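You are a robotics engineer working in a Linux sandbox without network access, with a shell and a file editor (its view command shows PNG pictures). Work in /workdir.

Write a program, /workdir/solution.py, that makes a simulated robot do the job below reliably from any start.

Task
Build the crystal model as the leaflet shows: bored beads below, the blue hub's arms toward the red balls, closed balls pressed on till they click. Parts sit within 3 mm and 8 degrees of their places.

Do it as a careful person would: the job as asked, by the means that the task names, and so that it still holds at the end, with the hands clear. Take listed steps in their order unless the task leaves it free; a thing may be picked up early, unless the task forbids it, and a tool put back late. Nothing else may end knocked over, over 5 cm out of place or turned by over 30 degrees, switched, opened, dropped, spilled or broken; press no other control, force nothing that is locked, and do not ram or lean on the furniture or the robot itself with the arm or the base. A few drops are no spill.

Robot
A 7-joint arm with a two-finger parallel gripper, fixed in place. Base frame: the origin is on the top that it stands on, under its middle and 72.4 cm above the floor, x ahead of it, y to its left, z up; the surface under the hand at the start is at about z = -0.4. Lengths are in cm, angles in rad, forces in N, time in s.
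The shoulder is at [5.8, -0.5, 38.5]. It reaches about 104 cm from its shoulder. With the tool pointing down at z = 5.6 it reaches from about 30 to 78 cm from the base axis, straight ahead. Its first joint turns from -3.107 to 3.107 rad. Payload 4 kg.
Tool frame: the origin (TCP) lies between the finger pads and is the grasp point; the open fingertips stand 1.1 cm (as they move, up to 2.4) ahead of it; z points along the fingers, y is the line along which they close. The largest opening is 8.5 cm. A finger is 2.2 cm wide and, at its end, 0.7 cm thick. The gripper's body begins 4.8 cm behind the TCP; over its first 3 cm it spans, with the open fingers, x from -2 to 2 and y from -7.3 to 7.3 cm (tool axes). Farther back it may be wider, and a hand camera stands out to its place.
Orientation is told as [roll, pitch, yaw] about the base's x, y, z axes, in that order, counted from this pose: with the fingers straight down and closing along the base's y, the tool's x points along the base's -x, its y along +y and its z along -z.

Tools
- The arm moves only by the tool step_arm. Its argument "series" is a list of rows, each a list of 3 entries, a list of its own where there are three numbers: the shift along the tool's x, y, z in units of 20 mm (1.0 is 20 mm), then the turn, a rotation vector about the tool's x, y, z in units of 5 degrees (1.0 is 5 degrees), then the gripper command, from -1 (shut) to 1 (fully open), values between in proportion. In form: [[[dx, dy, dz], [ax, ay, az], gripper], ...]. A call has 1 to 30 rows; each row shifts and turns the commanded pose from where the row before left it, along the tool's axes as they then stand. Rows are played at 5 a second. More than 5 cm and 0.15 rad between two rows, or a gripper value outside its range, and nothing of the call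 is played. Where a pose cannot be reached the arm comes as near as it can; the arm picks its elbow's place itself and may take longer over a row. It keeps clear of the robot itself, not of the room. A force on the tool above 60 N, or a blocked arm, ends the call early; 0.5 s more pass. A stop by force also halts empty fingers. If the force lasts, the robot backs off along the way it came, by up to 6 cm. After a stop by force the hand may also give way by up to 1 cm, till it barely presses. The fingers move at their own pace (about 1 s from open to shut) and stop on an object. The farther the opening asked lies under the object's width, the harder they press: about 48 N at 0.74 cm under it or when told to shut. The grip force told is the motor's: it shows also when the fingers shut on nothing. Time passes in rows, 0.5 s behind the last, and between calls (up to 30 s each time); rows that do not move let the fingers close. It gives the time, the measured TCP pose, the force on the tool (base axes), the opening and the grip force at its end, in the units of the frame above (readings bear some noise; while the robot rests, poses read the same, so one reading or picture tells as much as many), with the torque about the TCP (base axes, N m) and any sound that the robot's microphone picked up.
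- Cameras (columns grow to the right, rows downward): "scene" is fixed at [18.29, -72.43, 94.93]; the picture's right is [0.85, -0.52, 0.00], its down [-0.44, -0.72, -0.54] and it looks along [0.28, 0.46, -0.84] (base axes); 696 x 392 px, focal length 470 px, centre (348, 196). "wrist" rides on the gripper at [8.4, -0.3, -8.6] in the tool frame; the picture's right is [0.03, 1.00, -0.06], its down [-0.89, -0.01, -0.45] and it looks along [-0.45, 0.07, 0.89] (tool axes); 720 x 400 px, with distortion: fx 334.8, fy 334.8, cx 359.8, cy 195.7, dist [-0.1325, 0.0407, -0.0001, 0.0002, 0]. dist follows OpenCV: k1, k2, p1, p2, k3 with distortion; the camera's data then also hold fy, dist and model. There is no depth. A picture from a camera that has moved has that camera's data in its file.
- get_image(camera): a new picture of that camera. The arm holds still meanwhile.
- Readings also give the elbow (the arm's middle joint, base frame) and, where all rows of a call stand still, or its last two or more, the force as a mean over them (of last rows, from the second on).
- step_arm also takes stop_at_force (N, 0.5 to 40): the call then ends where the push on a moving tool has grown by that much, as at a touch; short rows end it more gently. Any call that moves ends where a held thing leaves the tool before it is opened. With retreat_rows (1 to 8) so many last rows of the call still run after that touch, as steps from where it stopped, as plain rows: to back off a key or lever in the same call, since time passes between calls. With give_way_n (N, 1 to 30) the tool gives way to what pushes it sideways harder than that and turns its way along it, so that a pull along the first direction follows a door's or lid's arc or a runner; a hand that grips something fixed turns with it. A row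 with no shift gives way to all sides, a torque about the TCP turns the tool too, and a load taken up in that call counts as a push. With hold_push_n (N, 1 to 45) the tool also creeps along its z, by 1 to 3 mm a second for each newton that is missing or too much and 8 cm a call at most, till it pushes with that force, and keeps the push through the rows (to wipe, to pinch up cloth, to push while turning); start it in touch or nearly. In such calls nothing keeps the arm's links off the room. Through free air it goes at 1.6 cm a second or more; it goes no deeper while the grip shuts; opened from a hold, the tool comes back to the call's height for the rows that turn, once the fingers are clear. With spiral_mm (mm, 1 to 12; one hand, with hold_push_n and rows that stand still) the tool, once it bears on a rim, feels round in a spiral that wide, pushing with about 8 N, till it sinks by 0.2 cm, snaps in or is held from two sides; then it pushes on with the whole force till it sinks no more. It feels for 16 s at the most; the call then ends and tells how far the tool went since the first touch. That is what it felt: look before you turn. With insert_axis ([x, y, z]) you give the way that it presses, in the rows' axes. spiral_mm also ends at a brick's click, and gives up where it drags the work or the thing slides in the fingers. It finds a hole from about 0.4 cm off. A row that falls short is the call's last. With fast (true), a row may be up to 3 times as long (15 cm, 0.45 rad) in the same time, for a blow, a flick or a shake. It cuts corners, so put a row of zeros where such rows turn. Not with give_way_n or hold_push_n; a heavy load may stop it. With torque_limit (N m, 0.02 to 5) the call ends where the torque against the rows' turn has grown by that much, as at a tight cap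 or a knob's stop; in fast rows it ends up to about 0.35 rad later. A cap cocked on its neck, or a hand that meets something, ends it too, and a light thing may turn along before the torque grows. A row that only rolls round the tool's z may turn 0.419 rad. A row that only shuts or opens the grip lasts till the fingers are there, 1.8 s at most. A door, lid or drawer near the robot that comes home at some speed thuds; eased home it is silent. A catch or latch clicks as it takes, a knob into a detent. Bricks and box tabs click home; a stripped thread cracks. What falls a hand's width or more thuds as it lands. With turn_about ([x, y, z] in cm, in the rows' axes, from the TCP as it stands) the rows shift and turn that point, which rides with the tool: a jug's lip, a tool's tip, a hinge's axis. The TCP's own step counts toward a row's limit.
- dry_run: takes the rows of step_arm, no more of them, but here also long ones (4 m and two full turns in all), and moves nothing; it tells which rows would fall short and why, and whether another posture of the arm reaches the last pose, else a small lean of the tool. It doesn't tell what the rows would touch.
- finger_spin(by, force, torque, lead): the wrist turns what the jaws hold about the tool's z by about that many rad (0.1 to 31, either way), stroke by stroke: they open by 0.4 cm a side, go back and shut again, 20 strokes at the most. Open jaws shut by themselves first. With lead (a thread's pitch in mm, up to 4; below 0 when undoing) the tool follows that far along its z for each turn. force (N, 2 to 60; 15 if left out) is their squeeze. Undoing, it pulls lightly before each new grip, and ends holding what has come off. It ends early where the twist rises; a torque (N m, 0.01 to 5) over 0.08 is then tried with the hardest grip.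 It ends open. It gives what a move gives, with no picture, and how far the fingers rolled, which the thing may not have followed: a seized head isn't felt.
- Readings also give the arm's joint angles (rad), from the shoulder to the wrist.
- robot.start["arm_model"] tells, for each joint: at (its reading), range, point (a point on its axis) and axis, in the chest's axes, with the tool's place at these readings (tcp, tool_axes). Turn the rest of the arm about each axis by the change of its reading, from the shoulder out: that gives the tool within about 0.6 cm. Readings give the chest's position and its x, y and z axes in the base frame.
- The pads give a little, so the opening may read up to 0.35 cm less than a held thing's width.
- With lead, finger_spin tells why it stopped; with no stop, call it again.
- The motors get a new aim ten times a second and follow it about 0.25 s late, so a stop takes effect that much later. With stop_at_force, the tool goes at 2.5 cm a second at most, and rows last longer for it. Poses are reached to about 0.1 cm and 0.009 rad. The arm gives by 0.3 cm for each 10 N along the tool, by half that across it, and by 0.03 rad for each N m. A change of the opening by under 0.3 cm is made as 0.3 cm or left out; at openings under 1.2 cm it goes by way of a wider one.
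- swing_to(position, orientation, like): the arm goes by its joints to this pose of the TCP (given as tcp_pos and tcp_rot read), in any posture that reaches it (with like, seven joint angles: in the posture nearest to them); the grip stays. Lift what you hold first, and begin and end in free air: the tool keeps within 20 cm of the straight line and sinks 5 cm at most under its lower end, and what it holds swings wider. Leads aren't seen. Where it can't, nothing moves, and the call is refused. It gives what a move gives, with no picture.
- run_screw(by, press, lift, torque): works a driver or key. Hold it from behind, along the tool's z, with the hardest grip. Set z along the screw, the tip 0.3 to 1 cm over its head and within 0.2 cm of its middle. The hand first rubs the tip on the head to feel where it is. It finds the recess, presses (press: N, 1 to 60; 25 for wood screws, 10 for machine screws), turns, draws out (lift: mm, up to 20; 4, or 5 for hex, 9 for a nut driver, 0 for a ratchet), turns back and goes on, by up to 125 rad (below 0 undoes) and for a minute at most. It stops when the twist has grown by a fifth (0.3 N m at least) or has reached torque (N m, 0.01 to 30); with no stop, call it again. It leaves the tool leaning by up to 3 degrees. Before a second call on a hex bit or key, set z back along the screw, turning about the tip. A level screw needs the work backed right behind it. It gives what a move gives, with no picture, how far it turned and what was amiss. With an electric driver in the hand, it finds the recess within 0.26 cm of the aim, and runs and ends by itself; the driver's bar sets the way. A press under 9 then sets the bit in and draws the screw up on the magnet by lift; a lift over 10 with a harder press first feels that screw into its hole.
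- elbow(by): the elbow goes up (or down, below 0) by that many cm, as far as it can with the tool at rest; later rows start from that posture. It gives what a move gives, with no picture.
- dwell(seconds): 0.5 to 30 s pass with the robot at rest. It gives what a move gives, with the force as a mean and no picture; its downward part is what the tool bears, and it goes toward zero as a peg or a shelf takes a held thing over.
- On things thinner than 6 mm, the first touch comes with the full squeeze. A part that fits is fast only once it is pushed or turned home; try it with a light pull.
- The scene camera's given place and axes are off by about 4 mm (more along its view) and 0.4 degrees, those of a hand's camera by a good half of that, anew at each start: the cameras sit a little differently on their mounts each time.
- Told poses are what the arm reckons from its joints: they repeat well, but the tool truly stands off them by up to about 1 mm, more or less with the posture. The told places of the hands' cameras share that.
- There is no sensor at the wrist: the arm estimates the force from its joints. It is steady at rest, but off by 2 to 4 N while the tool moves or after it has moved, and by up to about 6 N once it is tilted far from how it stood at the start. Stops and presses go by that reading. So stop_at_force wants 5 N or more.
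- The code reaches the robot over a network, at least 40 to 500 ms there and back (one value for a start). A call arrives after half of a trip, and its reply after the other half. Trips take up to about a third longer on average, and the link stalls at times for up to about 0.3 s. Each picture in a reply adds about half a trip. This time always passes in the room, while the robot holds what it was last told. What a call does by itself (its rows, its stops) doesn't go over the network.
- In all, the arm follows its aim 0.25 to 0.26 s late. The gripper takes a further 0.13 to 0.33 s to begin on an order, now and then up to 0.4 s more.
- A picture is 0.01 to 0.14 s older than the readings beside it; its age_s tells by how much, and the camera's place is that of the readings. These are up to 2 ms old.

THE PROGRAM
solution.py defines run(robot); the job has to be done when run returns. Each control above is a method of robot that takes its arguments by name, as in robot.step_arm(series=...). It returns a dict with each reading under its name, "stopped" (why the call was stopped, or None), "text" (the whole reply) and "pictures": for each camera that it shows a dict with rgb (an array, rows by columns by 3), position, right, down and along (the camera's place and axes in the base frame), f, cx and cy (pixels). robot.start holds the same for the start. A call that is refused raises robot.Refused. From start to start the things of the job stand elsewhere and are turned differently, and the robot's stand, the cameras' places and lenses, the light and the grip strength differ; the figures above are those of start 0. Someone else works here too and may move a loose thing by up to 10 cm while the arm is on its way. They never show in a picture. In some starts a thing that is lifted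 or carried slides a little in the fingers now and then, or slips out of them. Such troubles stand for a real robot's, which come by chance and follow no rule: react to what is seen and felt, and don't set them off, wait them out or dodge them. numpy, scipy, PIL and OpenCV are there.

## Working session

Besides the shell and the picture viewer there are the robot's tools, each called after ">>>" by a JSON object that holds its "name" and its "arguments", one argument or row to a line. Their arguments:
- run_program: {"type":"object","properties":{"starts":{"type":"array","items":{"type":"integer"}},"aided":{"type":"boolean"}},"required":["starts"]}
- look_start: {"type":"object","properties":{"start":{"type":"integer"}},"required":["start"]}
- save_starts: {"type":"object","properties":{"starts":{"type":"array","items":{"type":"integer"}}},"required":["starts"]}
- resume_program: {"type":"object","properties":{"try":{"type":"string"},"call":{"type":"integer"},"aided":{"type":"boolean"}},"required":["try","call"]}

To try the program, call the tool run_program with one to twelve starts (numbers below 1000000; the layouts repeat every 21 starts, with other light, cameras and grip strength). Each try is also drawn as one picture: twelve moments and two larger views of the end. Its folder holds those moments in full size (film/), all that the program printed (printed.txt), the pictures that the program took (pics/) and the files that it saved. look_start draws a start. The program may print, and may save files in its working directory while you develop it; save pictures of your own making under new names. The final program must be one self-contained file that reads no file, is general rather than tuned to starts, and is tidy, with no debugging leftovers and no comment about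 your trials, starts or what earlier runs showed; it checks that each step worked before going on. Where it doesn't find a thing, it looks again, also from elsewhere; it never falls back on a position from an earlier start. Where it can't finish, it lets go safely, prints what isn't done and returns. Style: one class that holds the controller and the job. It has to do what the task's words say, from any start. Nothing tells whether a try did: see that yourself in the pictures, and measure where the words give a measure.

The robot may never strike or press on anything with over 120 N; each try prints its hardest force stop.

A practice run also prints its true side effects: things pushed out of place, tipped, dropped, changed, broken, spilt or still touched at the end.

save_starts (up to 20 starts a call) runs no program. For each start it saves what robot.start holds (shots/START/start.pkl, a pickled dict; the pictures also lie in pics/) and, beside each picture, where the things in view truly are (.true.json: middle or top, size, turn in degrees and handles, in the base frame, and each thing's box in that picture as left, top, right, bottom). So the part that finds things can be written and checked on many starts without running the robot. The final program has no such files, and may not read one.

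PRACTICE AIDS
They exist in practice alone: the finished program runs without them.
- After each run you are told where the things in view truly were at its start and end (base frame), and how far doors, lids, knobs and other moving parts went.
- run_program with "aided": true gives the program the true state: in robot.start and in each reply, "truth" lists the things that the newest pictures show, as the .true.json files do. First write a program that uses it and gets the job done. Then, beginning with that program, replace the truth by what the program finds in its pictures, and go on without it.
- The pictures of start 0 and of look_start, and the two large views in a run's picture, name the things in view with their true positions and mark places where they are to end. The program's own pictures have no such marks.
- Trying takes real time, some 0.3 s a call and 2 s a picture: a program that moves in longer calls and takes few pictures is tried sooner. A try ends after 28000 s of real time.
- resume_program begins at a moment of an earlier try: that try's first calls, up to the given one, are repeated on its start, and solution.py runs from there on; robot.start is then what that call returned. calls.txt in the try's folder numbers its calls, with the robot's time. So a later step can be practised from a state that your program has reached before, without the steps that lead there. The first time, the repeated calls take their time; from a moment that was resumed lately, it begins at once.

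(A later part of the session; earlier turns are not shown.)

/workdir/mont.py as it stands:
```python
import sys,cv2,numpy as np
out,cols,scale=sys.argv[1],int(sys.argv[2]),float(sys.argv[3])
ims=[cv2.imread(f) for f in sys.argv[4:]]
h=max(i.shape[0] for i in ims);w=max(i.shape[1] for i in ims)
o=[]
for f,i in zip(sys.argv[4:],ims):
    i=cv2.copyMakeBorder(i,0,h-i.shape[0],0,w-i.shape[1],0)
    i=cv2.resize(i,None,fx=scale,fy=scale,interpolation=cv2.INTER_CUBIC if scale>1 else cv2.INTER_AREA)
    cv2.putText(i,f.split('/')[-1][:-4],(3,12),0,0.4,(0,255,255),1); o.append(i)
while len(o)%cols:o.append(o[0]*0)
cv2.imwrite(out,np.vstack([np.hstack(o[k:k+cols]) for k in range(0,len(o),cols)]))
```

View /workdir/v/a.png

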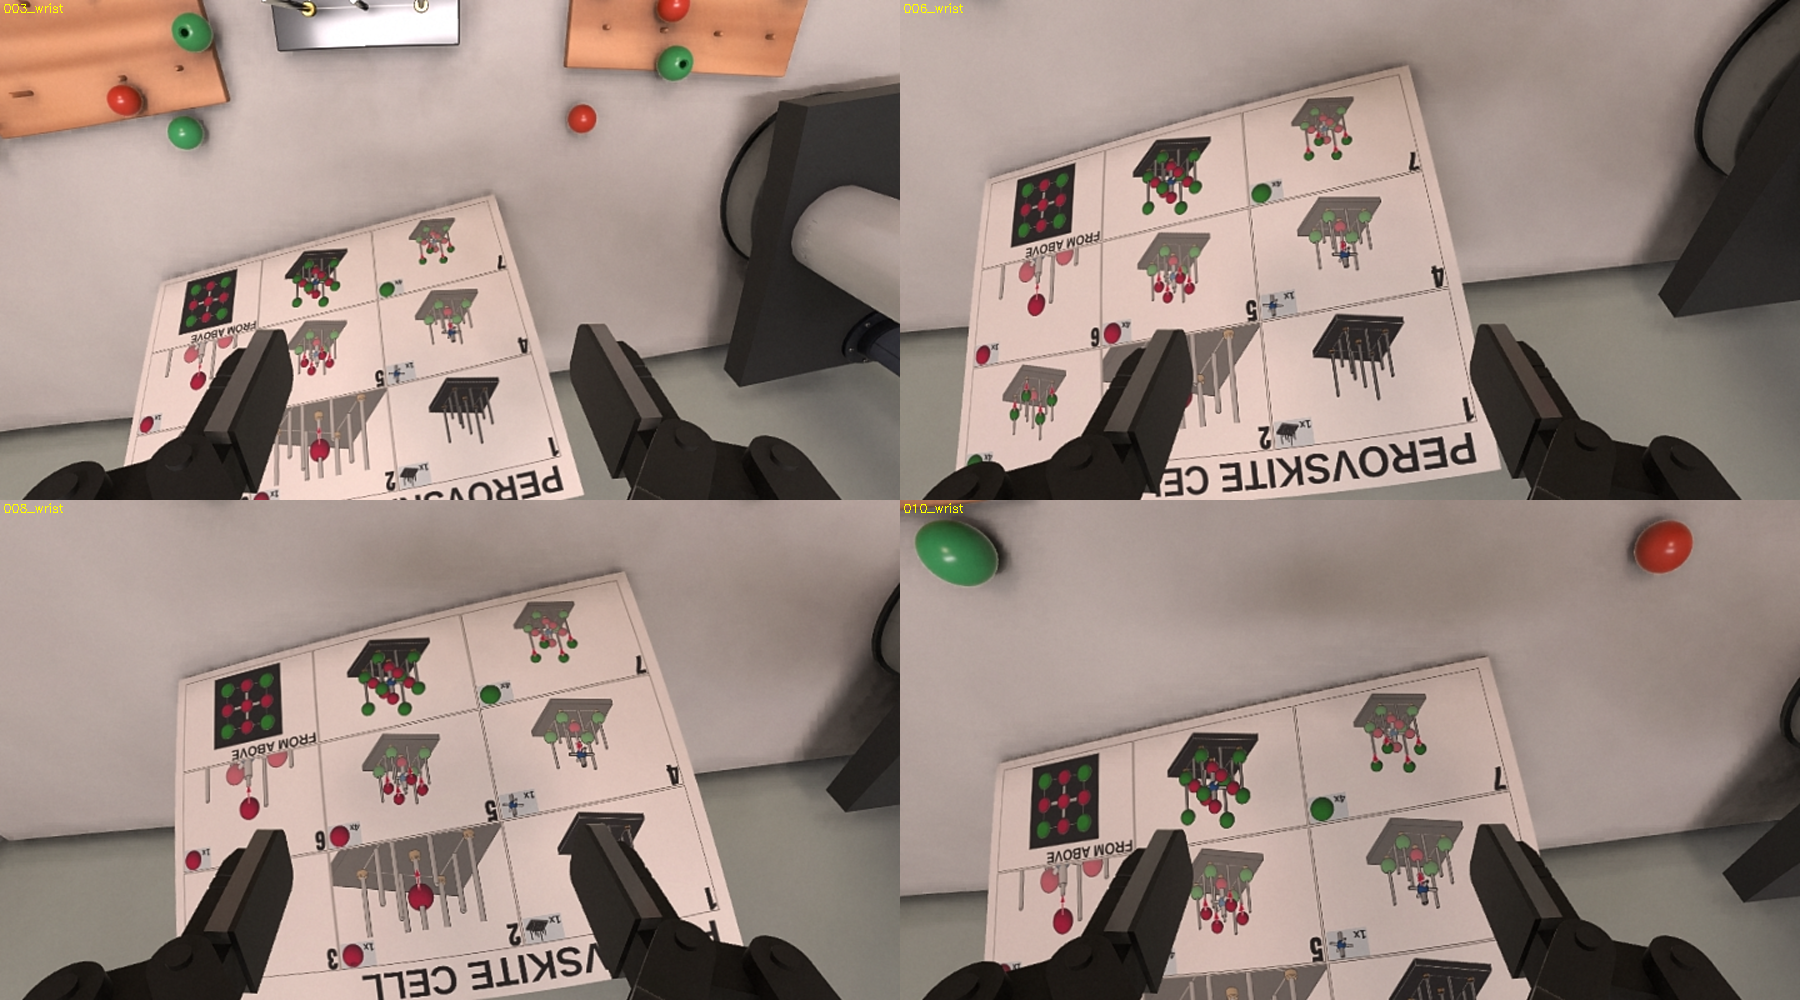

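View /workdir/v/b.png

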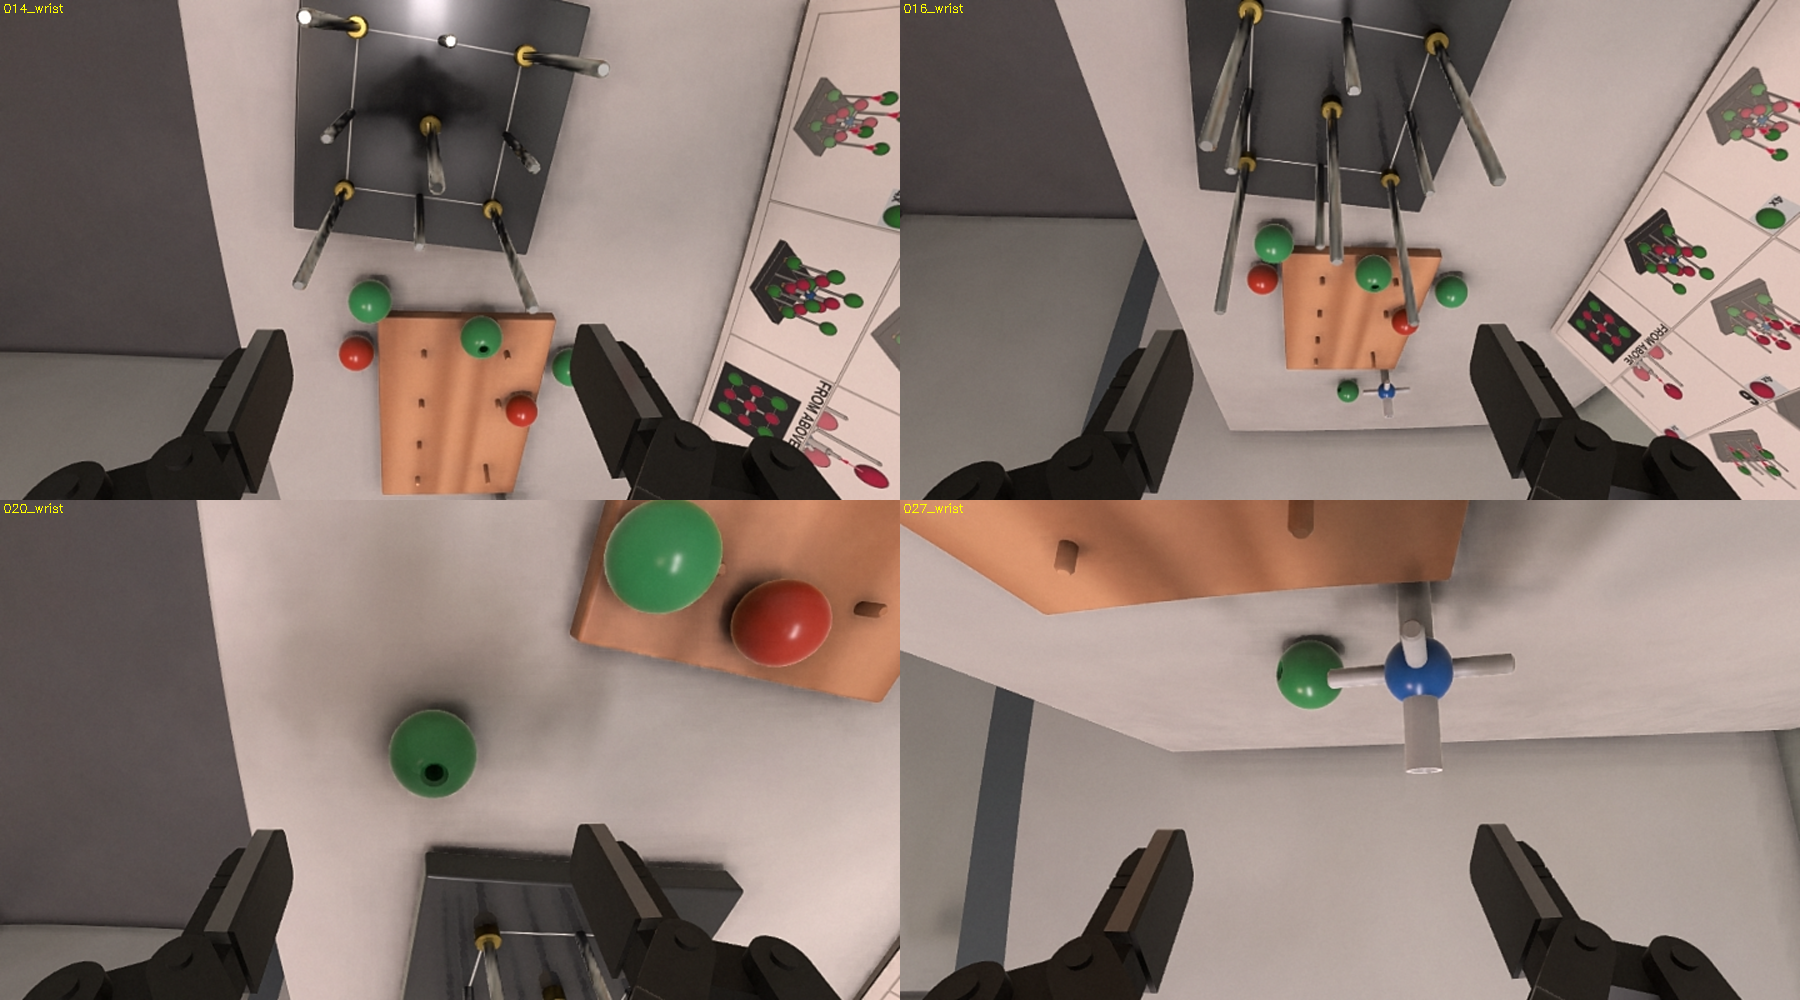

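```bash
cd /workdir; cat > cam.py <<'E'
import json,numpy as np,cv2
class Cam:
    def __init__(s,f):
        d=json.load(open(f+'.json')); s.d=d
        s.rgb=cv2.imread(f+'.png')[:,:,::-1].copy()
        s.p=np.array(d['position']); s.R=np.array([d['right'],d['down'],d['along']])
        s.K=np.array([[d['f'],0,d['cx']],[0,d.get('fy',d['f']),d['cy']],[0,0,1]]); s.dist=np.array(d.get('dist',[0]*5),float)
    def ray(s,uv):
        n=cv2.undistortPointsIter(np.array(uv,float).reshape(-1,1,2),s.K,s.dist,None,None,(3,30,1e-9)).reshape(-1,2)
        r=np.c_[n,np.ones(len(n))]@s.R
        return (r/np.linalg.norm(r,axis=1)[:,None]).squeeze()
    def proj(s,P):
        q=(np.array(P,float).reshape(-1,3)-s.p)@s.R.T
        return cv2.projectPoints(q,np.zeros(3),np.zeros(3),s.K,s.dist)[0].reshape(-1,2).squeeze()
def tri(cs,uvs):
    A=np.zeros((3,3));b=np.zeros(3)
    for c,uv in zip(cs,uvs):
        r=c.ray(uv);M=np.eye(3)-np.outer(r,r);A+=M;b+=M@c.p
    P=np.linalg.solve(A,b)
    return P,[np.linalg.norm(c.proj(P)-uv).round(1) for c,uv in zip(cs,uvs)]
E
python3 - <<'E'
from cam import *
a=Cam('runs/005_start0/pics/014_wrist');b=Cam('runs/005_start0/pics/016_wrist')
pts={'colTL':((357,26),(1250,11)),'colTR':((526,55),(1437,44)),'colC':((430,126),(1331,110)),'colBL':((344,189),(1245,163)),'colBR':((492,209),(1390,180)),
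'tipTL':((304,17),(1207,146)),'tipTR':((603,70),(1498,181)),'tipBL':((299,286),(1220,311)),'tipBR':((533,309),(1413,324)),'tipC':((437,189),(1336,261)),'tipT':((450,41),(1354,90)),'tipL':((327,137),(1230,171)),'tipR':((534,167),(1430,193)),'tipB':((419,246),(1320,246))}
for k,(u,v) in pts.items():
    P,e=tri([a,b],[np.array(u)/1.25,(np.array(v)-[900,0])/1.25]); print(k,P.round(2),e)
im=cv2.imread('runs/005_start0/pics/010_wrist.png')[130:400,80:520][::-1,::-1]
im2=cv2.imread('runs/005_start0/pics/014_wrist.png')[0:270,200:640]
cv2.imwrite('v/a.png',cv2.resize(np.vstack([im,im2]),None,fx=2.6,fy=2.6,interpolation=cv2.INTER_CUBIC))
E
```

```text
colTL [ 42.9  -34.93   2.2 ] [np.float64(0.1), np.float64(0.1)]
colTR [ 44.28 -25.03   2.37] [np.float64(0.5), np.float64(0.5)]
colC [ 48.61 -30.69   2.34] [np.float64(0.3), np.float64(0.3)]
colBL [ 52.74 -36.34   2.28] [np.float64(0.1), np.float64(0.1)]
colBR [ 54.18 -26.42   2.26] [np.float64(0.4), np.float64(0.4)]
tipTL [ 42.93 -34.93  13.8 ] [np.float64(1.0), np.float64(1.0)]
tipTR [ 44.35 -24.97  13.71] [np.float64(0.1), np.float64(0.1)]
tipBL [ 53.05 -36.38  13.59] [np.float64(0.6), np.float64(0.5)]
tipBR [ 54.26 -26.4   13.77] [np.float64(0.3), np.float64(0.2)]
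tipC [ 48.72 -30.66  13.85] [np.float64(0.1), np.float64(0.1)]
tipT [ 43.64 -29.97   8.91] [np.float64(0.6), np.float64(0.7)]
tipL [ 47.83 -35.6    9.08] [np.float64(0.1), np.float64(0.1)]
tipR [ 49.24 -25.71   9.01] [np.float64(0.6), np.float64(0.6)]
tipB [ 53.62 -31.36   8.85] [np.float64(0.5), np.float64(0.4)]
```

View /workdir/v/a.png

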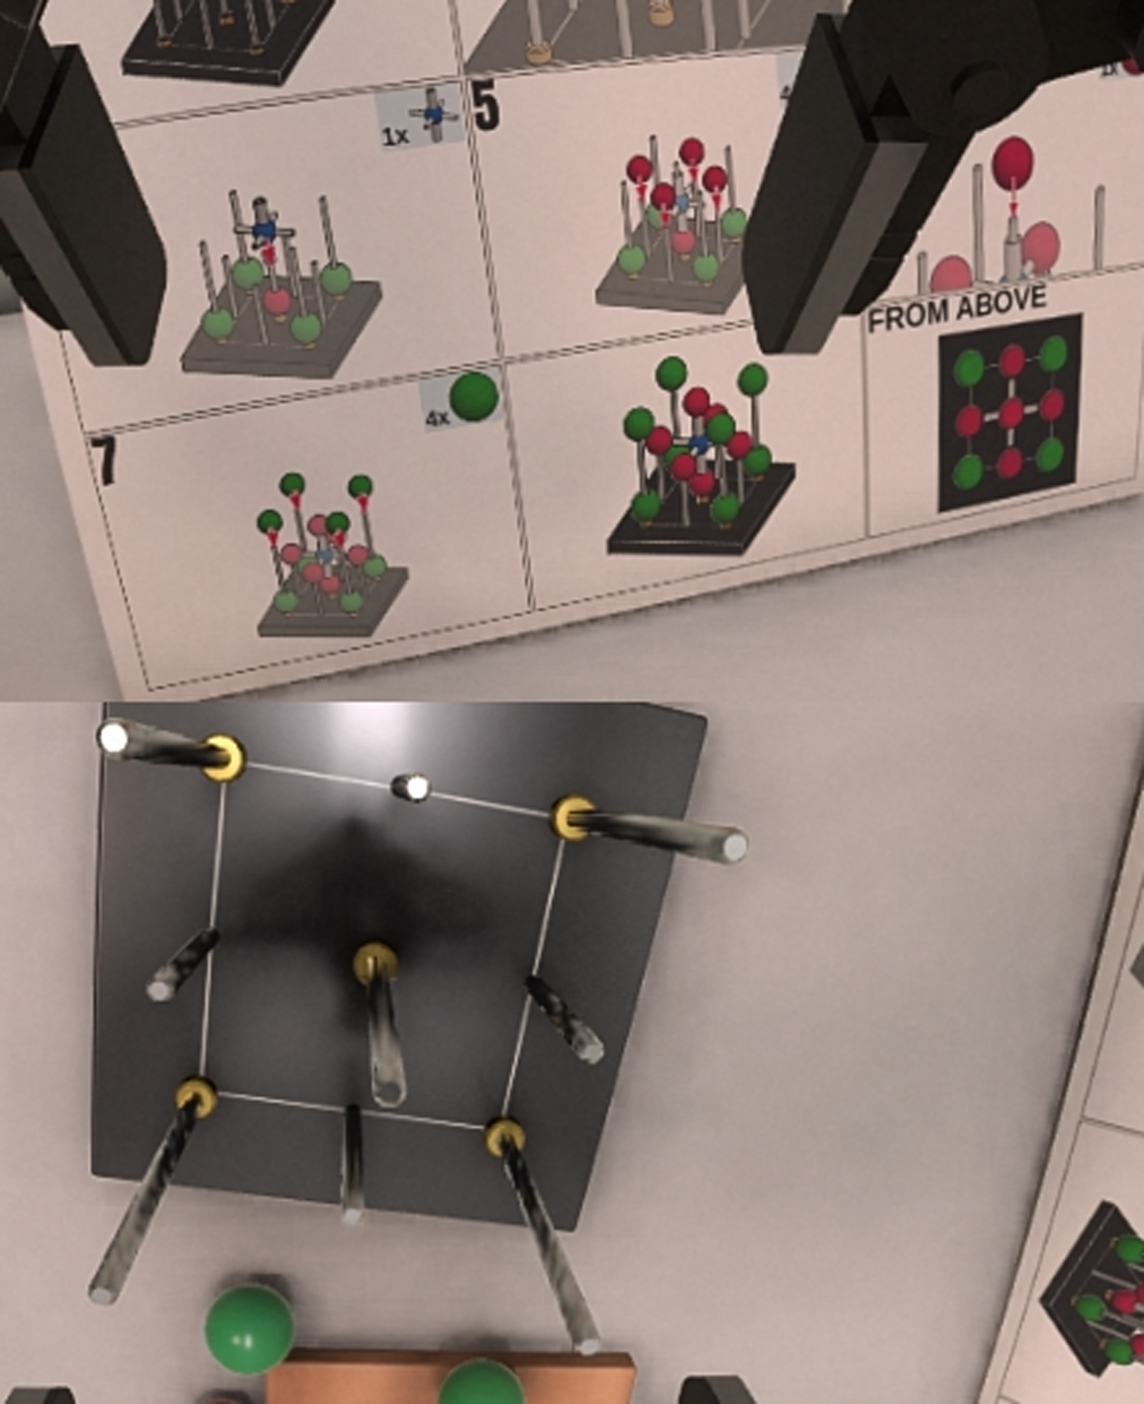

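```bash
cd /workdir; cat > exp.py <<'E'
import numpy as np, time, os, pickle
from scipy.spatial.transform import Rotation as Rot
np.set_printoptions(precision=3,suppress=True,linewidth=200)
R0=np.diag([-1.,1,-1])
def Rof(r): return Rot.from_euler('xyz',r).as_matrix()@R0
def rpy(R): return Rot.from_matrix(R@R0).as_euler('xyz')
LOG=open('log.txt','w')
def log(*a): print(*a,file=LOG,flush=True)
STD=['stopped', 'text', 'clock', 'tcp_pos', 'tcp_rot', 'ft_force', 'wrist_torque', 'finger_gap', 'grasp_force', 'joint angles', 'elbow', "joints allow a turn about the tool's z of", 'chest position', 'chest axes', 'truth', 'pictures']
class C:
    def __init__(s,robot):
        s.r=robot; s.last=robot.start; s.g=1.0; s.truth=robot.start.get('truth')
    def pose(s): return np.array(s.last['tcp_pos']),Rof(s.last['tcp_rot'])
    def step(s,rows,tag='',**kw):
        t=time.time()
        o=s.last=s.r.step_arm(series=rows,**kw)
        log(tag,'%.1fs'%(time.time()-t),o['clock'],o['tcp_pos'],o['tcp_rot'],'F',o['ft_force'],'gap',o['finger_gap'],o['grasp_force'],o['stopped'] or '',{k:v for k,v in o.items() if k not in STD} or '')
        return o
    def move(s,p,R,v=3,tag='move',**kw):
        p0,Ra=s.pose(); p=np.array(p,float)
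        rv=Rot.from_matrix(Ra.T@R).as_rotvec()
        n=int(max(1,np.ceil(np.linalg.norm(p-p0)/v),np.ceil(np.linalg.norm(rv)/0.12)))
        rows=[];Rc=Ra
        for i in range(n):
            rows.append([list(Rc.T@(p-p0)/n/2),list(np.degrees(rv)/n/5),s.g]); Rc=Rc@Rot.from_rotvec(rv/n).as_matrix()
        for k in range(0,n,30): o=s.step(rows[k:k+30],tag+str(p.round(2)),**kw)
        return o
    def still(s,n=1,tag='still',**kw): return s.step([[[0,0,0],[0,0,0],s.g]]*n,tag,**kw)
    def grip(s,w): s.g=w/4.25-1; return s.still(1,'grip')
    def look(s,cam='wrist'):
        o=s.r.get_image(camera=cam); s.truth=o.get('truth'); log('img',o['pictures'][cam]['position']); return o
    def near(s,p):
        t=min(s.truth,key=lambda t:np.linalg.norm(np.array(t['centre'])-p)); log('  TRUE',t['name'],t['centre'],t['yaw'],t['tilt'],[(b['centre'],b['yaw']) for b in s.truth if 'base' in b['name']]); return t
E
cat > solution.py <<'E'
import sys; sys.path.insert(0,'/workdir')
from exp import *
def run(robot):
    c=C(robot); T=-0.42
    R=Rof([0,0,0])
    c.move([33.2,-37.7,20],R); c.still(); c.still(); c.move([33.2,-37.7,20],R); c.move([33.2,-37.7,20],R); c.look();c.look()
    c.move([33.25,-37.7,20],R);c.move([33.3,-37.7,20],R)
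    a=np.radians(-8); ex=np.array([np.cos(a),np.sin(a),0]); ey=np.array([-np.sin(a),np.cos(a),0]); B=np.array([48.7,-30.7,T]); Z=np.array([0,0,1.])
    def pick(p,R):
        p=np.array(p); c.g=5.5/4.25-1
        c.move([p[0],p[1],20],R); c.move(p+Z*5,R); c.look(); c.move(p+Z*1.4,R,v=1,stop_at_force=10); c.look(); c.grip(0); c.look(); c.near(p)
        c.move([p[0],p[1],20],R); c.look(); c.near(c.pose()[0])
    pick([33.2,-37.7,T+1.55],R)
    tip=B-5*ex-5*ey+14.4*Z+[0.15,0,0]
    c.move(tip+Z*5,R); c.look(); c.move(tip+Z*3.5,R);c.move(tip+Z*3.5,R); c.look(); c.near(c.pose()[0])
    for h in (3,2.7,2.4,2,1,0,-2,-4): c.move(tip+Z*h,R,v=0.5,stop_at_force=10)
    c.look(); c.near(c.pose()[0])
    c.move(tip-Z*8,R,v=0.3,stop_at_force=8)
    c.move(c.pose()[0]+Z*.5,R)
    c.look(); c.look('scene')
    c.grip(4.4); c.move(tip+Z*5,R); c.look(); c.near(tip-10*Z)
    R2=Rof([0,0,-0.5])
    pick([62.4,-35.3,T+1.6],R2)
    c.move(tip+Z*5,R); c.look(); c.move(tip+Z*3.5,R);c.move(tip+Z*3.5,R); c.look(); c.near(c.pose()[0])
    c.move(tip+Z*1,R,v=0.2,stop_at_force=6); c.look(); c.near(c.pose()[0])
    c.still(5,hold_push_n=15,spiral_mm=4); c.look(); c.near(c.pose()[0])
    c.still(5,hold_push_n=30); c.look(); c.near(c.pose()[0])
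    c.still(5,hold_push_n=44); c.look(); c.near(c.pose()[0])
    c.grip(4.4); c.move(tip+Z*6,R); c.look(); c.near(tip)
    pick([29.8,-12.4,T+1.4],R)
    tip=B-5*ex+9.4*Z; R=Rof([0,0,np.radians(-8+30)])
    c.move(tip+Z*11,R); c.move(tip+Z*5,R); c.look(); c.move(tip+Z*3.5,R);c.move(tip+Z*3.5,R); c.look(); c.near(c.pose()[0])
    for h in np.arange(3,0,-0.2):
        o=c.move(tip+Z*h,R,v=0.5)
        if o['ft_force'][2]>40: break
    c.look(); c.near(c.pose()[0]); c.look('scene')
    c.grip(3.8); c.move(tip+Z*11,R); c.look(); c.near(tip)
E
```

```text
(no output)
```

>>> {"name": "run_program", "arguments": {
  "starts": [0],
  "aided": true
}}

```text
start 0: the program ran to its end; ended at 103 s after 94 calls; force stops 0; side effects: none; picture: runs/006_start0/film.png
truly, at the start (base frame, cm): crystal model base middle [48.7, -30.7, 6.8], turned 172.0 degrees; green bead middle [20.6, -17.0, 2.3], turned 86.0 degrees; green bead middle [33.2, -37.7, 1.1], turned 2.0 degrees; green bead middle [65.2, -26.6, 2.3], turned 82.0 degrees; green bead middle [96.5, -27.3, 1.1], turned 148.0 degrees; red bead middle [13.2, -39.9, 0.9], turned 87.0 degrees; blue hub middle [91.6, -22.3, 3.2], turned 5.0 degrees; green ball middle [25.9, -30.8, 2.4], turned -135.0 degrees; green ball middle [7.6, -23.6, 2.4], turned -45.0 degrees; green ball middle [70.0, -18.0, 1.2], turned -81.0 degrees; green ball middle [62.4, -35.3, 1.2], turned 13.0 degrees; red ball middle [29.8, -12.4, 1.0], turned -34.0 degrees; red ball middle [20.9, -22.2, 2.2], turned -12.0 degrees; red ball middle [27.7, -25.7, 2.2], turned -93.0 degrees; red ball middle [74.2, -22.2, 2.2], turned -93.0 degrees; red ball middle [67.8, -36.9, 1.0], turned -149.0 degrees
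truly, at the end (base frame, cm): crystal model base middle [48.3, -30.8, 6.8], turned 170.0 degrees; green bead middle [20.6, -17.0, 2.3], turned 86.0 degrees; green bead middle [42.6, -34.8, 4.0], turned 22.0 degrees; green bead middle [64.6, -27.6, 2.3], turned 84.0 degrees; green bead middle [96.5, -27.3, 1.1], turned 148.0 degrees; red bead middle [13.2, -39.9, 0.9], turned 87.0 degrees; blue hub middle [91.6, -22.3, 3.2], turned 5.0 degrees; green ball middle [25.9, -30.8, 2.4], turned -135.0 degrees; green ball middle [7.6, -23.6, 2.4], turned -45.0 degrees; green ball middle [70.0, -18.0, 1.2], turned -81.0 degrees; green ball middle [42.5, -34.8, 14.0], turned 42.0 degrees; red ball middle [31.6, -2.6, 1.0], turned -35.0 degrees; red ball middle [20.9, -22.2, 2.2], turned -12.0 degrees; red ball middle [27.7, -25.7, 2.2], turned -93.0 degrees; red ball middle [73.5, -23.0, 2.2], turned -92.0 degrees; red ball middle [67.7, -37.5, 1.0], turned -151.0 degrees
```

```bash
cd /workdir; cat $(ls -d runs/* | tail -1)/log.txt | grep -v ^img
```

```text
move[ 33.2 -37.7  20. ] 0.8s 2.0 [33.23, -37.71, 19.95] [0.001, 0.0, 0.002] F [0.6, -0.2, -0.2] gap 8.51 0.1  
still 0.3s 2.8 [33.19, -37.67, 19.98] [-0.002, 0.0, 0.002] F [0.9, 0.9, 0.0] gap 8.51 0.0  {'mean force': [0.74, 0.61, -0.17]}
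still 0.3s 3.6 [33.18, -37.66, 19.96] [-0.002, 0.0, 0.002] F [0.8, 0.8, 0.0] gap 8.51 0.1  {'mean force': [0.84, 0.84, 0.04]}
move[ 33.2 -37.7  20. ] 0.3s 4.4 [33.19, -37.66, 19.97] [-0.002, 0.0, 0.002] F [0.9, 0.9, 0.0] gap 8.51 0.1  
move[ 33.2 -37.7  20. ] 0.4s 5.2 [33.31, -37.72, 20.08] [-0.002, 0.0, 0.002] F [1.7, -0.2, -0.1] gap 8.51 0.1  
move[ 33.25 -37.7   20.  ] 0.4s 6.3 [33.13, -37.74, 19.94] [0.007, -0.004, -0.009] F [1.5, -0.6, -0.5] gap 8.51 0.1  
move[ 33.3 -37.7  20. ] 0.4s 7.1 [33.33, -37.7, 20.07] [-0.002, 0.0, 0.002] F [1.1, 0.4, -0.5] gap 8.51 0.1  
move[ 33.2 -37.7  20. ] 0.5s 8.4 [33.2, -37.73, 19.97] [-0.002, 0.0, 0.002] F [1.8, 0.8, -1.1] gap 5.53 0.1  
move[ 33.2  -37.7    6.13] 0.7s 10.0 [33.15, -37.68, 6.06] [0.002, 0.007, 0.002] F [1.1, 1.0, 0.0] gap 5.53 0.0  
move[ 33.2  -37.7    2.53] 0.9s 12.2 [33.18, -37.69, 2.59] [-0.002, 0.0, 0.002] F [-0.2, -1.5, -2.1] gap 5.53 0.1  
grip 0.9s 13.9 [33.22, -37.66, 2.62] [0.003, -0.004, -0.007] F [0.2, -0.3, -1.1] gap 3.31 47.5  {'mean force': [0.27, -0.62, -1.17]}
  TRUE green bead [33.2, -37.6, 1.1] 1.0 0 [([48.7, -30.7, 6.8], 172.0)]
move[ 33.2 -37.7  20. ] 1.3s 16.0 [33.24, -37.68, 20.04] [-0.002, 0.005, 0.002] F [1.3, -0.4, 0.3] gap 3.31 47.7  
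  TRUE green bead [33.2, -37.7, 18.6] 2.0 1 [([48.7, -30.7, 6.8], 172.0)]
move[ 43.2  -34.96  18.98] 0.9s 17.6 [43.22, -34.86, 18.93] [0.002, -0.004, 0.001] F [0.3, -0.8, -0.2] gap 3.31 47.9  
move[ 43.2  -34.96  17.48] 0.6s 18.6 [43.23, -34.99, 17.53] [-0.002, 0.0, 0.002] F [-0.4, -0.3, -0.3] gap 3.31 47.5  
move[ 43.2  -34.96  17.48] 0.5s 19.4 [43.14, -34.92, 17.53] [-0.004, 0.002, 0.002] F [-0.5, 0.2, -1.3] gap 3.31 47.6  
  TRUE green bead [43.2, -34.9, 16.0] 2.0 1 [([48.7, -30.7, 6.8], 172.0)]
move[ 43.2  -34.96  16.98] 0.6s 20.5 [43.19, -35.05, 16.94] [0.005, -0.002, 0.0] F [-0.2, -1.3, -0.7] gap 3.31 47.3  
move[ 43.2  -34.96  16.68] 0.5s 21.3 [43.15, -34.89, 16.72] [0.003, -0.002, 0.002] F [-1.5, -0.4, -1.2] gap 3.31 47.8  
move[ 43.2  -34.96  16.38] 0.6s 22.1 [43.14, -35.01, 16.63] [-0.004, 0.007, 0.0] F [-4.1, -0.3, 6.4] gap 3.31 47.5  
move[ 43.2  -34.96  15.98] 0.8s 23.1 [43.13, -35.01, 15.7] [0.0, -0.002, 0.0] F [-4.0, -0.9, 2.0] gap 3.31 47.8  
move[ 43.2  -34.96  14.98] 1.0s 24.4 [43.1, -35.02, 15.58] [0.0, -0.005, 0.0] F [-2.9, -1.4, 1.9] gap 3.31 47.3 stopped in row 2: the force on the tool changed by as much as was asked; the commanded pose now lies on the row's line, as far along as the tool got {'stopped in row 2': "the force on the tool changed by as much as was asked; the commanded pose now lies on the row's line, as far along as the tool got"}
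move[ 43.2  -34.96  13.98] 0.9s 25.6 [43.1, -35.02, 15.57] [0.0, -0.005, 0.0] F [-3.2, -1.4, 2.2] gap 3.31 47.9 stopped in row 3: the force on the tool changed by as much as was asked; the commanded pose now lies on the row's line, as far along as the tool got {'stopped in row 3': "the force on the tool changed by as much as was asked; the commanded pose now lies on the row's line, as far along as the tool got"}
move[ 43.2  -34.96  11.98] 0.9s 26.7 [43.1, -35.02, 15.55] [0.0, -0.005, 0.0] F [-3.2, -1.6, 2.1] gap 3.31 47.8 stopped in row 3: the force on the tool changed by as much as was asked; the commanded pose now lies on the row's line, as far along as the tool got {'stopped in row 3': "the force on the tool changed by as much as was asked; the commanded pose now lies on the row's line, as far along as the tool got"}
move[ 43.2  -34.96   9.98] 0.8s 27.9 [43.1, -35.02, 15.54] [0.0, -0.005, 0.0] F [-3.4, -1.6, 2.4] gap 3.31 48.2 stopped in row 3: the force on the tool changed by as much as was asked; the commanded pose now lies on the row's line, as far along as the tool got {'stopped in row 3': "the force on the tool changed by as much as was asked; the commanded pose now lies on the row's line, as far along as the tool got"}
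  TRUE green bead [43.1, -35.0, 14.1] 2.0 6 [([48.7, -30.7, 6.8], 172.0)]
move[ 43.2  -34.96   5.98] 0.9s 29.3 [43.1, -35.02, 15.53] [0.004, -0.002, -0.004] F [-5.1, -1.2, 2.3] gap 3.31 48.0 stopped in row 3: the force on the tool changed by as much as was asked; the commanded pose now lies on the row's line, as far along as the tool got {'stopped in row 3': "the force on the tool changed by as much as was asked; the commanded pose now lies on the row's line, as far along as the tool got"}
move[ 43.2  -34.96   5.98] 1.0s 30.5 [43.12, -35.0, 15.53] [0.004, -0.002, -0.004] F [-5.1, -1.4, 2.0] gap 3.31 48.1 stopped in row 2: the force on the tool changed by as much as was asked; the commanded pose now lies on the row's line, as far along as the tool got {'stopped in row 2': "the force on the tool changed by as much as was asked; the commanded pose now lies on the row's line, as far along as the tool got"}
move[ 43.12 -35.    16.03] 0.6s 31.3 [43.12, -34.93, 15.89] [-0.004, 0.009, -0.005] F [-4.7, -2.0, -0.5] gap 3.31 47.8  
grip 1.0s 33.2 [43.12, -34.93, 15.87] [-0.006, 0.009, -0.005] F [-0.5, -1.0, -0.5] gap 4.39 0.0  {'mean force': [-0.87, -1.1, -0.32]}
move[ 43.2  -34.96  18.98] 0.4s 34.2 [43.32, -34.95, 19.22] [-0.004, -0.003, 0.004] F [0.6, 0.1, -0.7] gap 4.39 0.1  
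  TRUE green bead [43.0, -34.9, 4.0] 24.0 0 [([48.6, -30.7, 6.8], 172.0)]
move[ 62.4 -35.3  20. ] 0.9s 36.5 [62.46, -35.26, 19.99] [0.007, 0.006, -0.501] F [0.3, 0.9, -0.2] gap 5.47 0.0  
move[ 62.4  -35.3    6.18] 0.7s 38.3 [62.48, -35.34, 6.14] [-0.004, -0.005, -0.499] F [0.9, 1.1, -0.1] gap 5.47 0.1  
move[ 62.4  -35.3    2.58] 1.1s 40.5 [62.43, -35.36, 2.73] [0.007, -0.007, -0.499] F [-0.6, -1.3, 1.5] gap 5.47 0.4  
grip 2.3s 42.2 [62.58, -35.41, 3.06] [0.007, -0.005, -0.497] F [0.3, -0.7, 4.9] gap 3.37 47.9  {'mean force': [-0.23, -0.71, 4.22]}
  TRUE green ball [62.4, -35.2, 1.2] 15.0 1 [([48.6, -30.7, 6.8], 172.0)]
move[ 62.4 -35.3  20. ] 1.7s 44.2 [62.28, -35.25, 19.56] [-0.002, 0.005, -0.497] F [-0.6, -0.1, -0.8] gap 3.37 48.2  
  TRUE green ball [62.0, -35.1, 17.7] 15.0 2 [([48.6, -30.7, 6.8], 172.0)]
move[ 43.2  -34.96  18.98] 1.7s 46.3 [43.24, -34.76, 19.0] [0.002, -0.005, -0.009] F [-0.2, -1.0, -0.9] gap 3.37 47.9  
move[ 43.2  -34.96  17.48] 0.6s 47.3 [43.19, -35.02, 17.43] [0.0, 0.005, 0.005] F [0.7, 0.3, -0.5] gap 3.37 48.0  
move[ 43.2  -34.96  17.48] 0.6s 48.1 [43.29, -34.92, 17.55] [-0.003, -0.002, -0.003] F [0.3, -0.1, 0.2] gap 3.37 47.4  
  TRUE green ball [43.0, -34.9, 15.7] 43.0 2 [([48.6, -30.7, 6.8], 172.0)]
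move[ 43.2  -34.96  14.98] 2.5s 51.1 [43.19, -34.94, 16.04] [-0.002, 0.002, -0.002] F [0.2, -0.1, 0.6] gap 3.37 47.5 stopped in row 11: the force on the tool changed by as much as was asked; the commanded pose now lies on the row's line, as far along as the tool got {'stopped in row 11': "the force on the tool changed by as much as was asked; the commanded pose now lies on the row's line, as far along as the tool got"}
  TRUE green ball [42.9, -34.9, 14.2] 43.0 2 [([48.6, -30.7, 6.8], 172.0)]
still 20.0s 68.4 [42.85, -34.86, 16.01] [-0.007, -0.003, -0.01] F [1.0, -2.1, 6.4] gap 3.37 47.2  {'mean force': [-0.1, 0.11, 7.07], 'the tool went since the first touch': [-0.34, 0.09, -0.01]}
  TRUE green ball [42.6, -34.8, 14.2] 43.0 2 [([48.4, -30.8, 6.8], 170.0)]
still 1.8s 70.2 [42.89, -34.87, 15.87] [-0.002, -0.005, -0.011] F [-4.5, 2.8, 29.7] gap 3.37 47.8  {'mean force': [-3.18, 1.72, 24.37], 'heard': 'snap'}
  TRUE green ball [42.6, -34.8, 14.0] 43.0 2 [([48.4, -30.8, 6.8], 170.0)]
still 1.8s 72.0 [42.89, -34.87, 15.81] [0.003, -0.007, -0.011] F [-7.4, 6.0, 44.0] gap 3.37 48.2  {'mean force': [-7.18, 5.55, 41.87]}
  TRUE green ball [42.6, -34.8, 14.0] 42.0 2 [([48.4, -30.8, 6.8], 170.0)]
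grip 1.6s 73.8 [42.94, -34.87, 15.78] [0.003, -0.009, -0.011] F [0.7, -0.4, -0.5] gap 4.39 0.0  {'mean force': [-0.2, -0.63, -0.4]}
move[ 43.2  -34.96  19.98] 0.6s 74.8 [42.94, -34.67, 17.5] [-0.002, 0.012, 0.004] F [-0.2, 0.4, -0.3] gap 4.39 0.0  
  TRUE green ball [42.6, -34.8, 14.0] 42.0 0 [([48.4, -30.8, 6.8], 170.0)]
move[ 29.8 -12.4  20. ] 1.1s 77.4 [29.9, -12.31, 19.94] [-0.005, -0.004, -0.004] F [1.2, -0.2, 0.3] gap 5.53 0.0  
move[ 29.8  -12.4    5.98] 0.8s 79.0 [29.74, -12.35, 5.96] [0.005, 0.003, -0.004] F [-0.7, 0.1, -0.3] gap 5.53 0.0  
move[ 29.8  -12.4    2.38] 0.9s 81.2 [29.89, -12.46, 2.41] [0.003, 0.002, 0.006] F [1.2, 0.5, 0.6] gap 5.53 0.2  
grip 0.8s 83.1 [29.89, -12.41, 2.41] [0.002, -0.003, 0.005] F [-0.6, -0.1, 0.9] gap 0.0 38.6  {'mean force': [-0.22, 0.08, 0.85]}
  TRUE red ball [31.6, -2.6, 1.0] -35.0 0 [([48.3, -30.8, 6.8], 170.0)]
move[ 29.8 -12.4  20. ] 1.1s 85.2 [29.74, -12.34, 19.96] [-0.002, 0.004, 0.004] F [0.8, 1.4, -0.2] gap 0.0 38.4  
  TRUE green bead [20.6, -17.0, 2.3] 86.0 0 [([48.3, -30.8, 6.8], 170.0)]
move[ 43.75 -30.    19.98] 1.3s 87.7 [43.69, -30.14, 20.02] [0.002, 0.002, 0.377] F [-0.8, -0.5, 0.3] gap 0.0 38.3  
move[ 43.75 -30.    13.98] 0.7s 88.9 [43.83, -29.93, 13.94] [-0.005, -0.004, 0.386] F [1.3, 0.0, 0.2] gap 0.0 38.0  
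move[ 43.75 -30.    12.48] 0.5s 89.8 [43.71, -30.1, 12.5] [0.002, 0.002, 0.384] F [0.5, -1.6, -0.4] gap 0.0 38.2  
move[ 43.75 -30.    12.48] 0.4s 90.7 [43.79, -29.95, 12.53] [0.002, 0.002, 0.386] F [0.4, -1.5, -0.5] gap 0.0 38.1  
  TRUE green ball [42.5, -34.8, 14.0] 42.0 0 [([48.3, -30.8, 6.8], 170.0)]
move[ 43.75 -30.    11.98] 0.6s 91.8 [43.69, -30.07, 11.94] [-0.005, -0.003, 0.384] F [0.7, -0.2, 1.5] gap 0.0 38.6  
move[ 43.75 -30.    11.78] 0.5s 92.6 [43.77, -29.96, 11.85] [0.002, 0.002, 0.386] F [0.2, 0.6, 0.9] gap 0.0 38.8  
move[ 43.75 -30.    11.58] 0.4s 93.4 [43.78, -30.0, 11.46] [0.002, 0.002, 0.384] F [1.3, 0.2, 0.2] gap 0.0 37.8  
move[ 43.75 -30.    11.38] 0.4s 94.2 [43.76, -29.98, 11.48] [-0.005, -0.004, 0.375] F [1.5, -0.3, -1.1] gap 0.0 38.4  
move[ 43.75 -30.    11.18] 0.6s 95.0 [43.82, -30.03, 11.39] [0.002, 0.0, 0.386] F [0.0, 0.7, 2.4] gap 0.0 38.9  
move[ 43.75 -30.    10.98] 0.8s 95.8 [43.82, -30.03, 11.39] [0.0, -0.002, 0.386] F [-0.1, 1.2, 9.9] gap 0.0 38.8  
move[ 43.75 -30.    10.78] 1.0s 96.8 [43.82, -30.02, 11.39] [-0.002, -0.002, 0.386] F [-1.8, 2.8, 21.5] gap 0.0 38.5  
move[ 43.75 -30.    10.58] 0.8s 97.8 [43.82, -30.03, 11.39] [0.0, -0.002, 0.386] F [-5.7, 6.0, 37.3] gap 0.0 38.5  
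move[ 43.75 -30.    10.38] 1.0s 99.0 [43.82, -30.03, 11.39] [0.0, -0.002, 0.386] F [-9.2, 9.0, 56.7] gap 0.0 38.7  
  TRUE green ball [42.5, -34.8, 14.0] 42.0 0 [([48.3, -30.8, 6.8], 170.0)]
grip 1.8s 101.9 [43.81, -30.0, 11.38] [0.007, 0.006, 0.386] F [-0.8, -0.3, -1.8] gap 3.8 0.1  {'mean force': [-0.78, -0.35, -1.47]}
move[ 43.75 -30.    19.98] 0.7s 103.1 [43.26, -29.89, 16.95] [-0.005, 0.0, 0.379] F [0.3, -1.2, -0.4] gap 3.8 0.0  
  TRUE crystal model base [48.3, -30.8, 6.8] 170.0 0 [([48.3, -30.8, 6.8], 170.0)]
```

```bash
cd /workdir; P=runs/006_start0/pics; F=($(ls $P/*.png | tail -n +3)); echo ${F[@]##*/}; python3 mont.py v/a.png 3 0.9 ${F[2]} ${F[4]} ${F[6]} ${F[7]} ${F[8]} ${F[11]} ${F[13]} ${F[17]} ${F[22]}
```

```text
007_wrist.png 008_wrist.png 013_wrist.png 016_wrist.png 018_wrist.png 020_wrist.png 023_wrist.png 026_wrist.png 036_wrist.png 041_wrist.png 042_scene.png 045_wrist.png 049_wrist.png 051_wrist.png 053_wrist.png 056_wrist.png 058_wrist.png 061_wrist.png 064_wrist.png 067_wrist.png 069_wrist.png 071_wrist.png 075_wrist.png 079_wrist.png 081_wrist.png 083_wrist.png 086_wrist.png 089_wrist.png 093_wrist.png 104_wrist.png 105_scene.png 108_wrist.png
```

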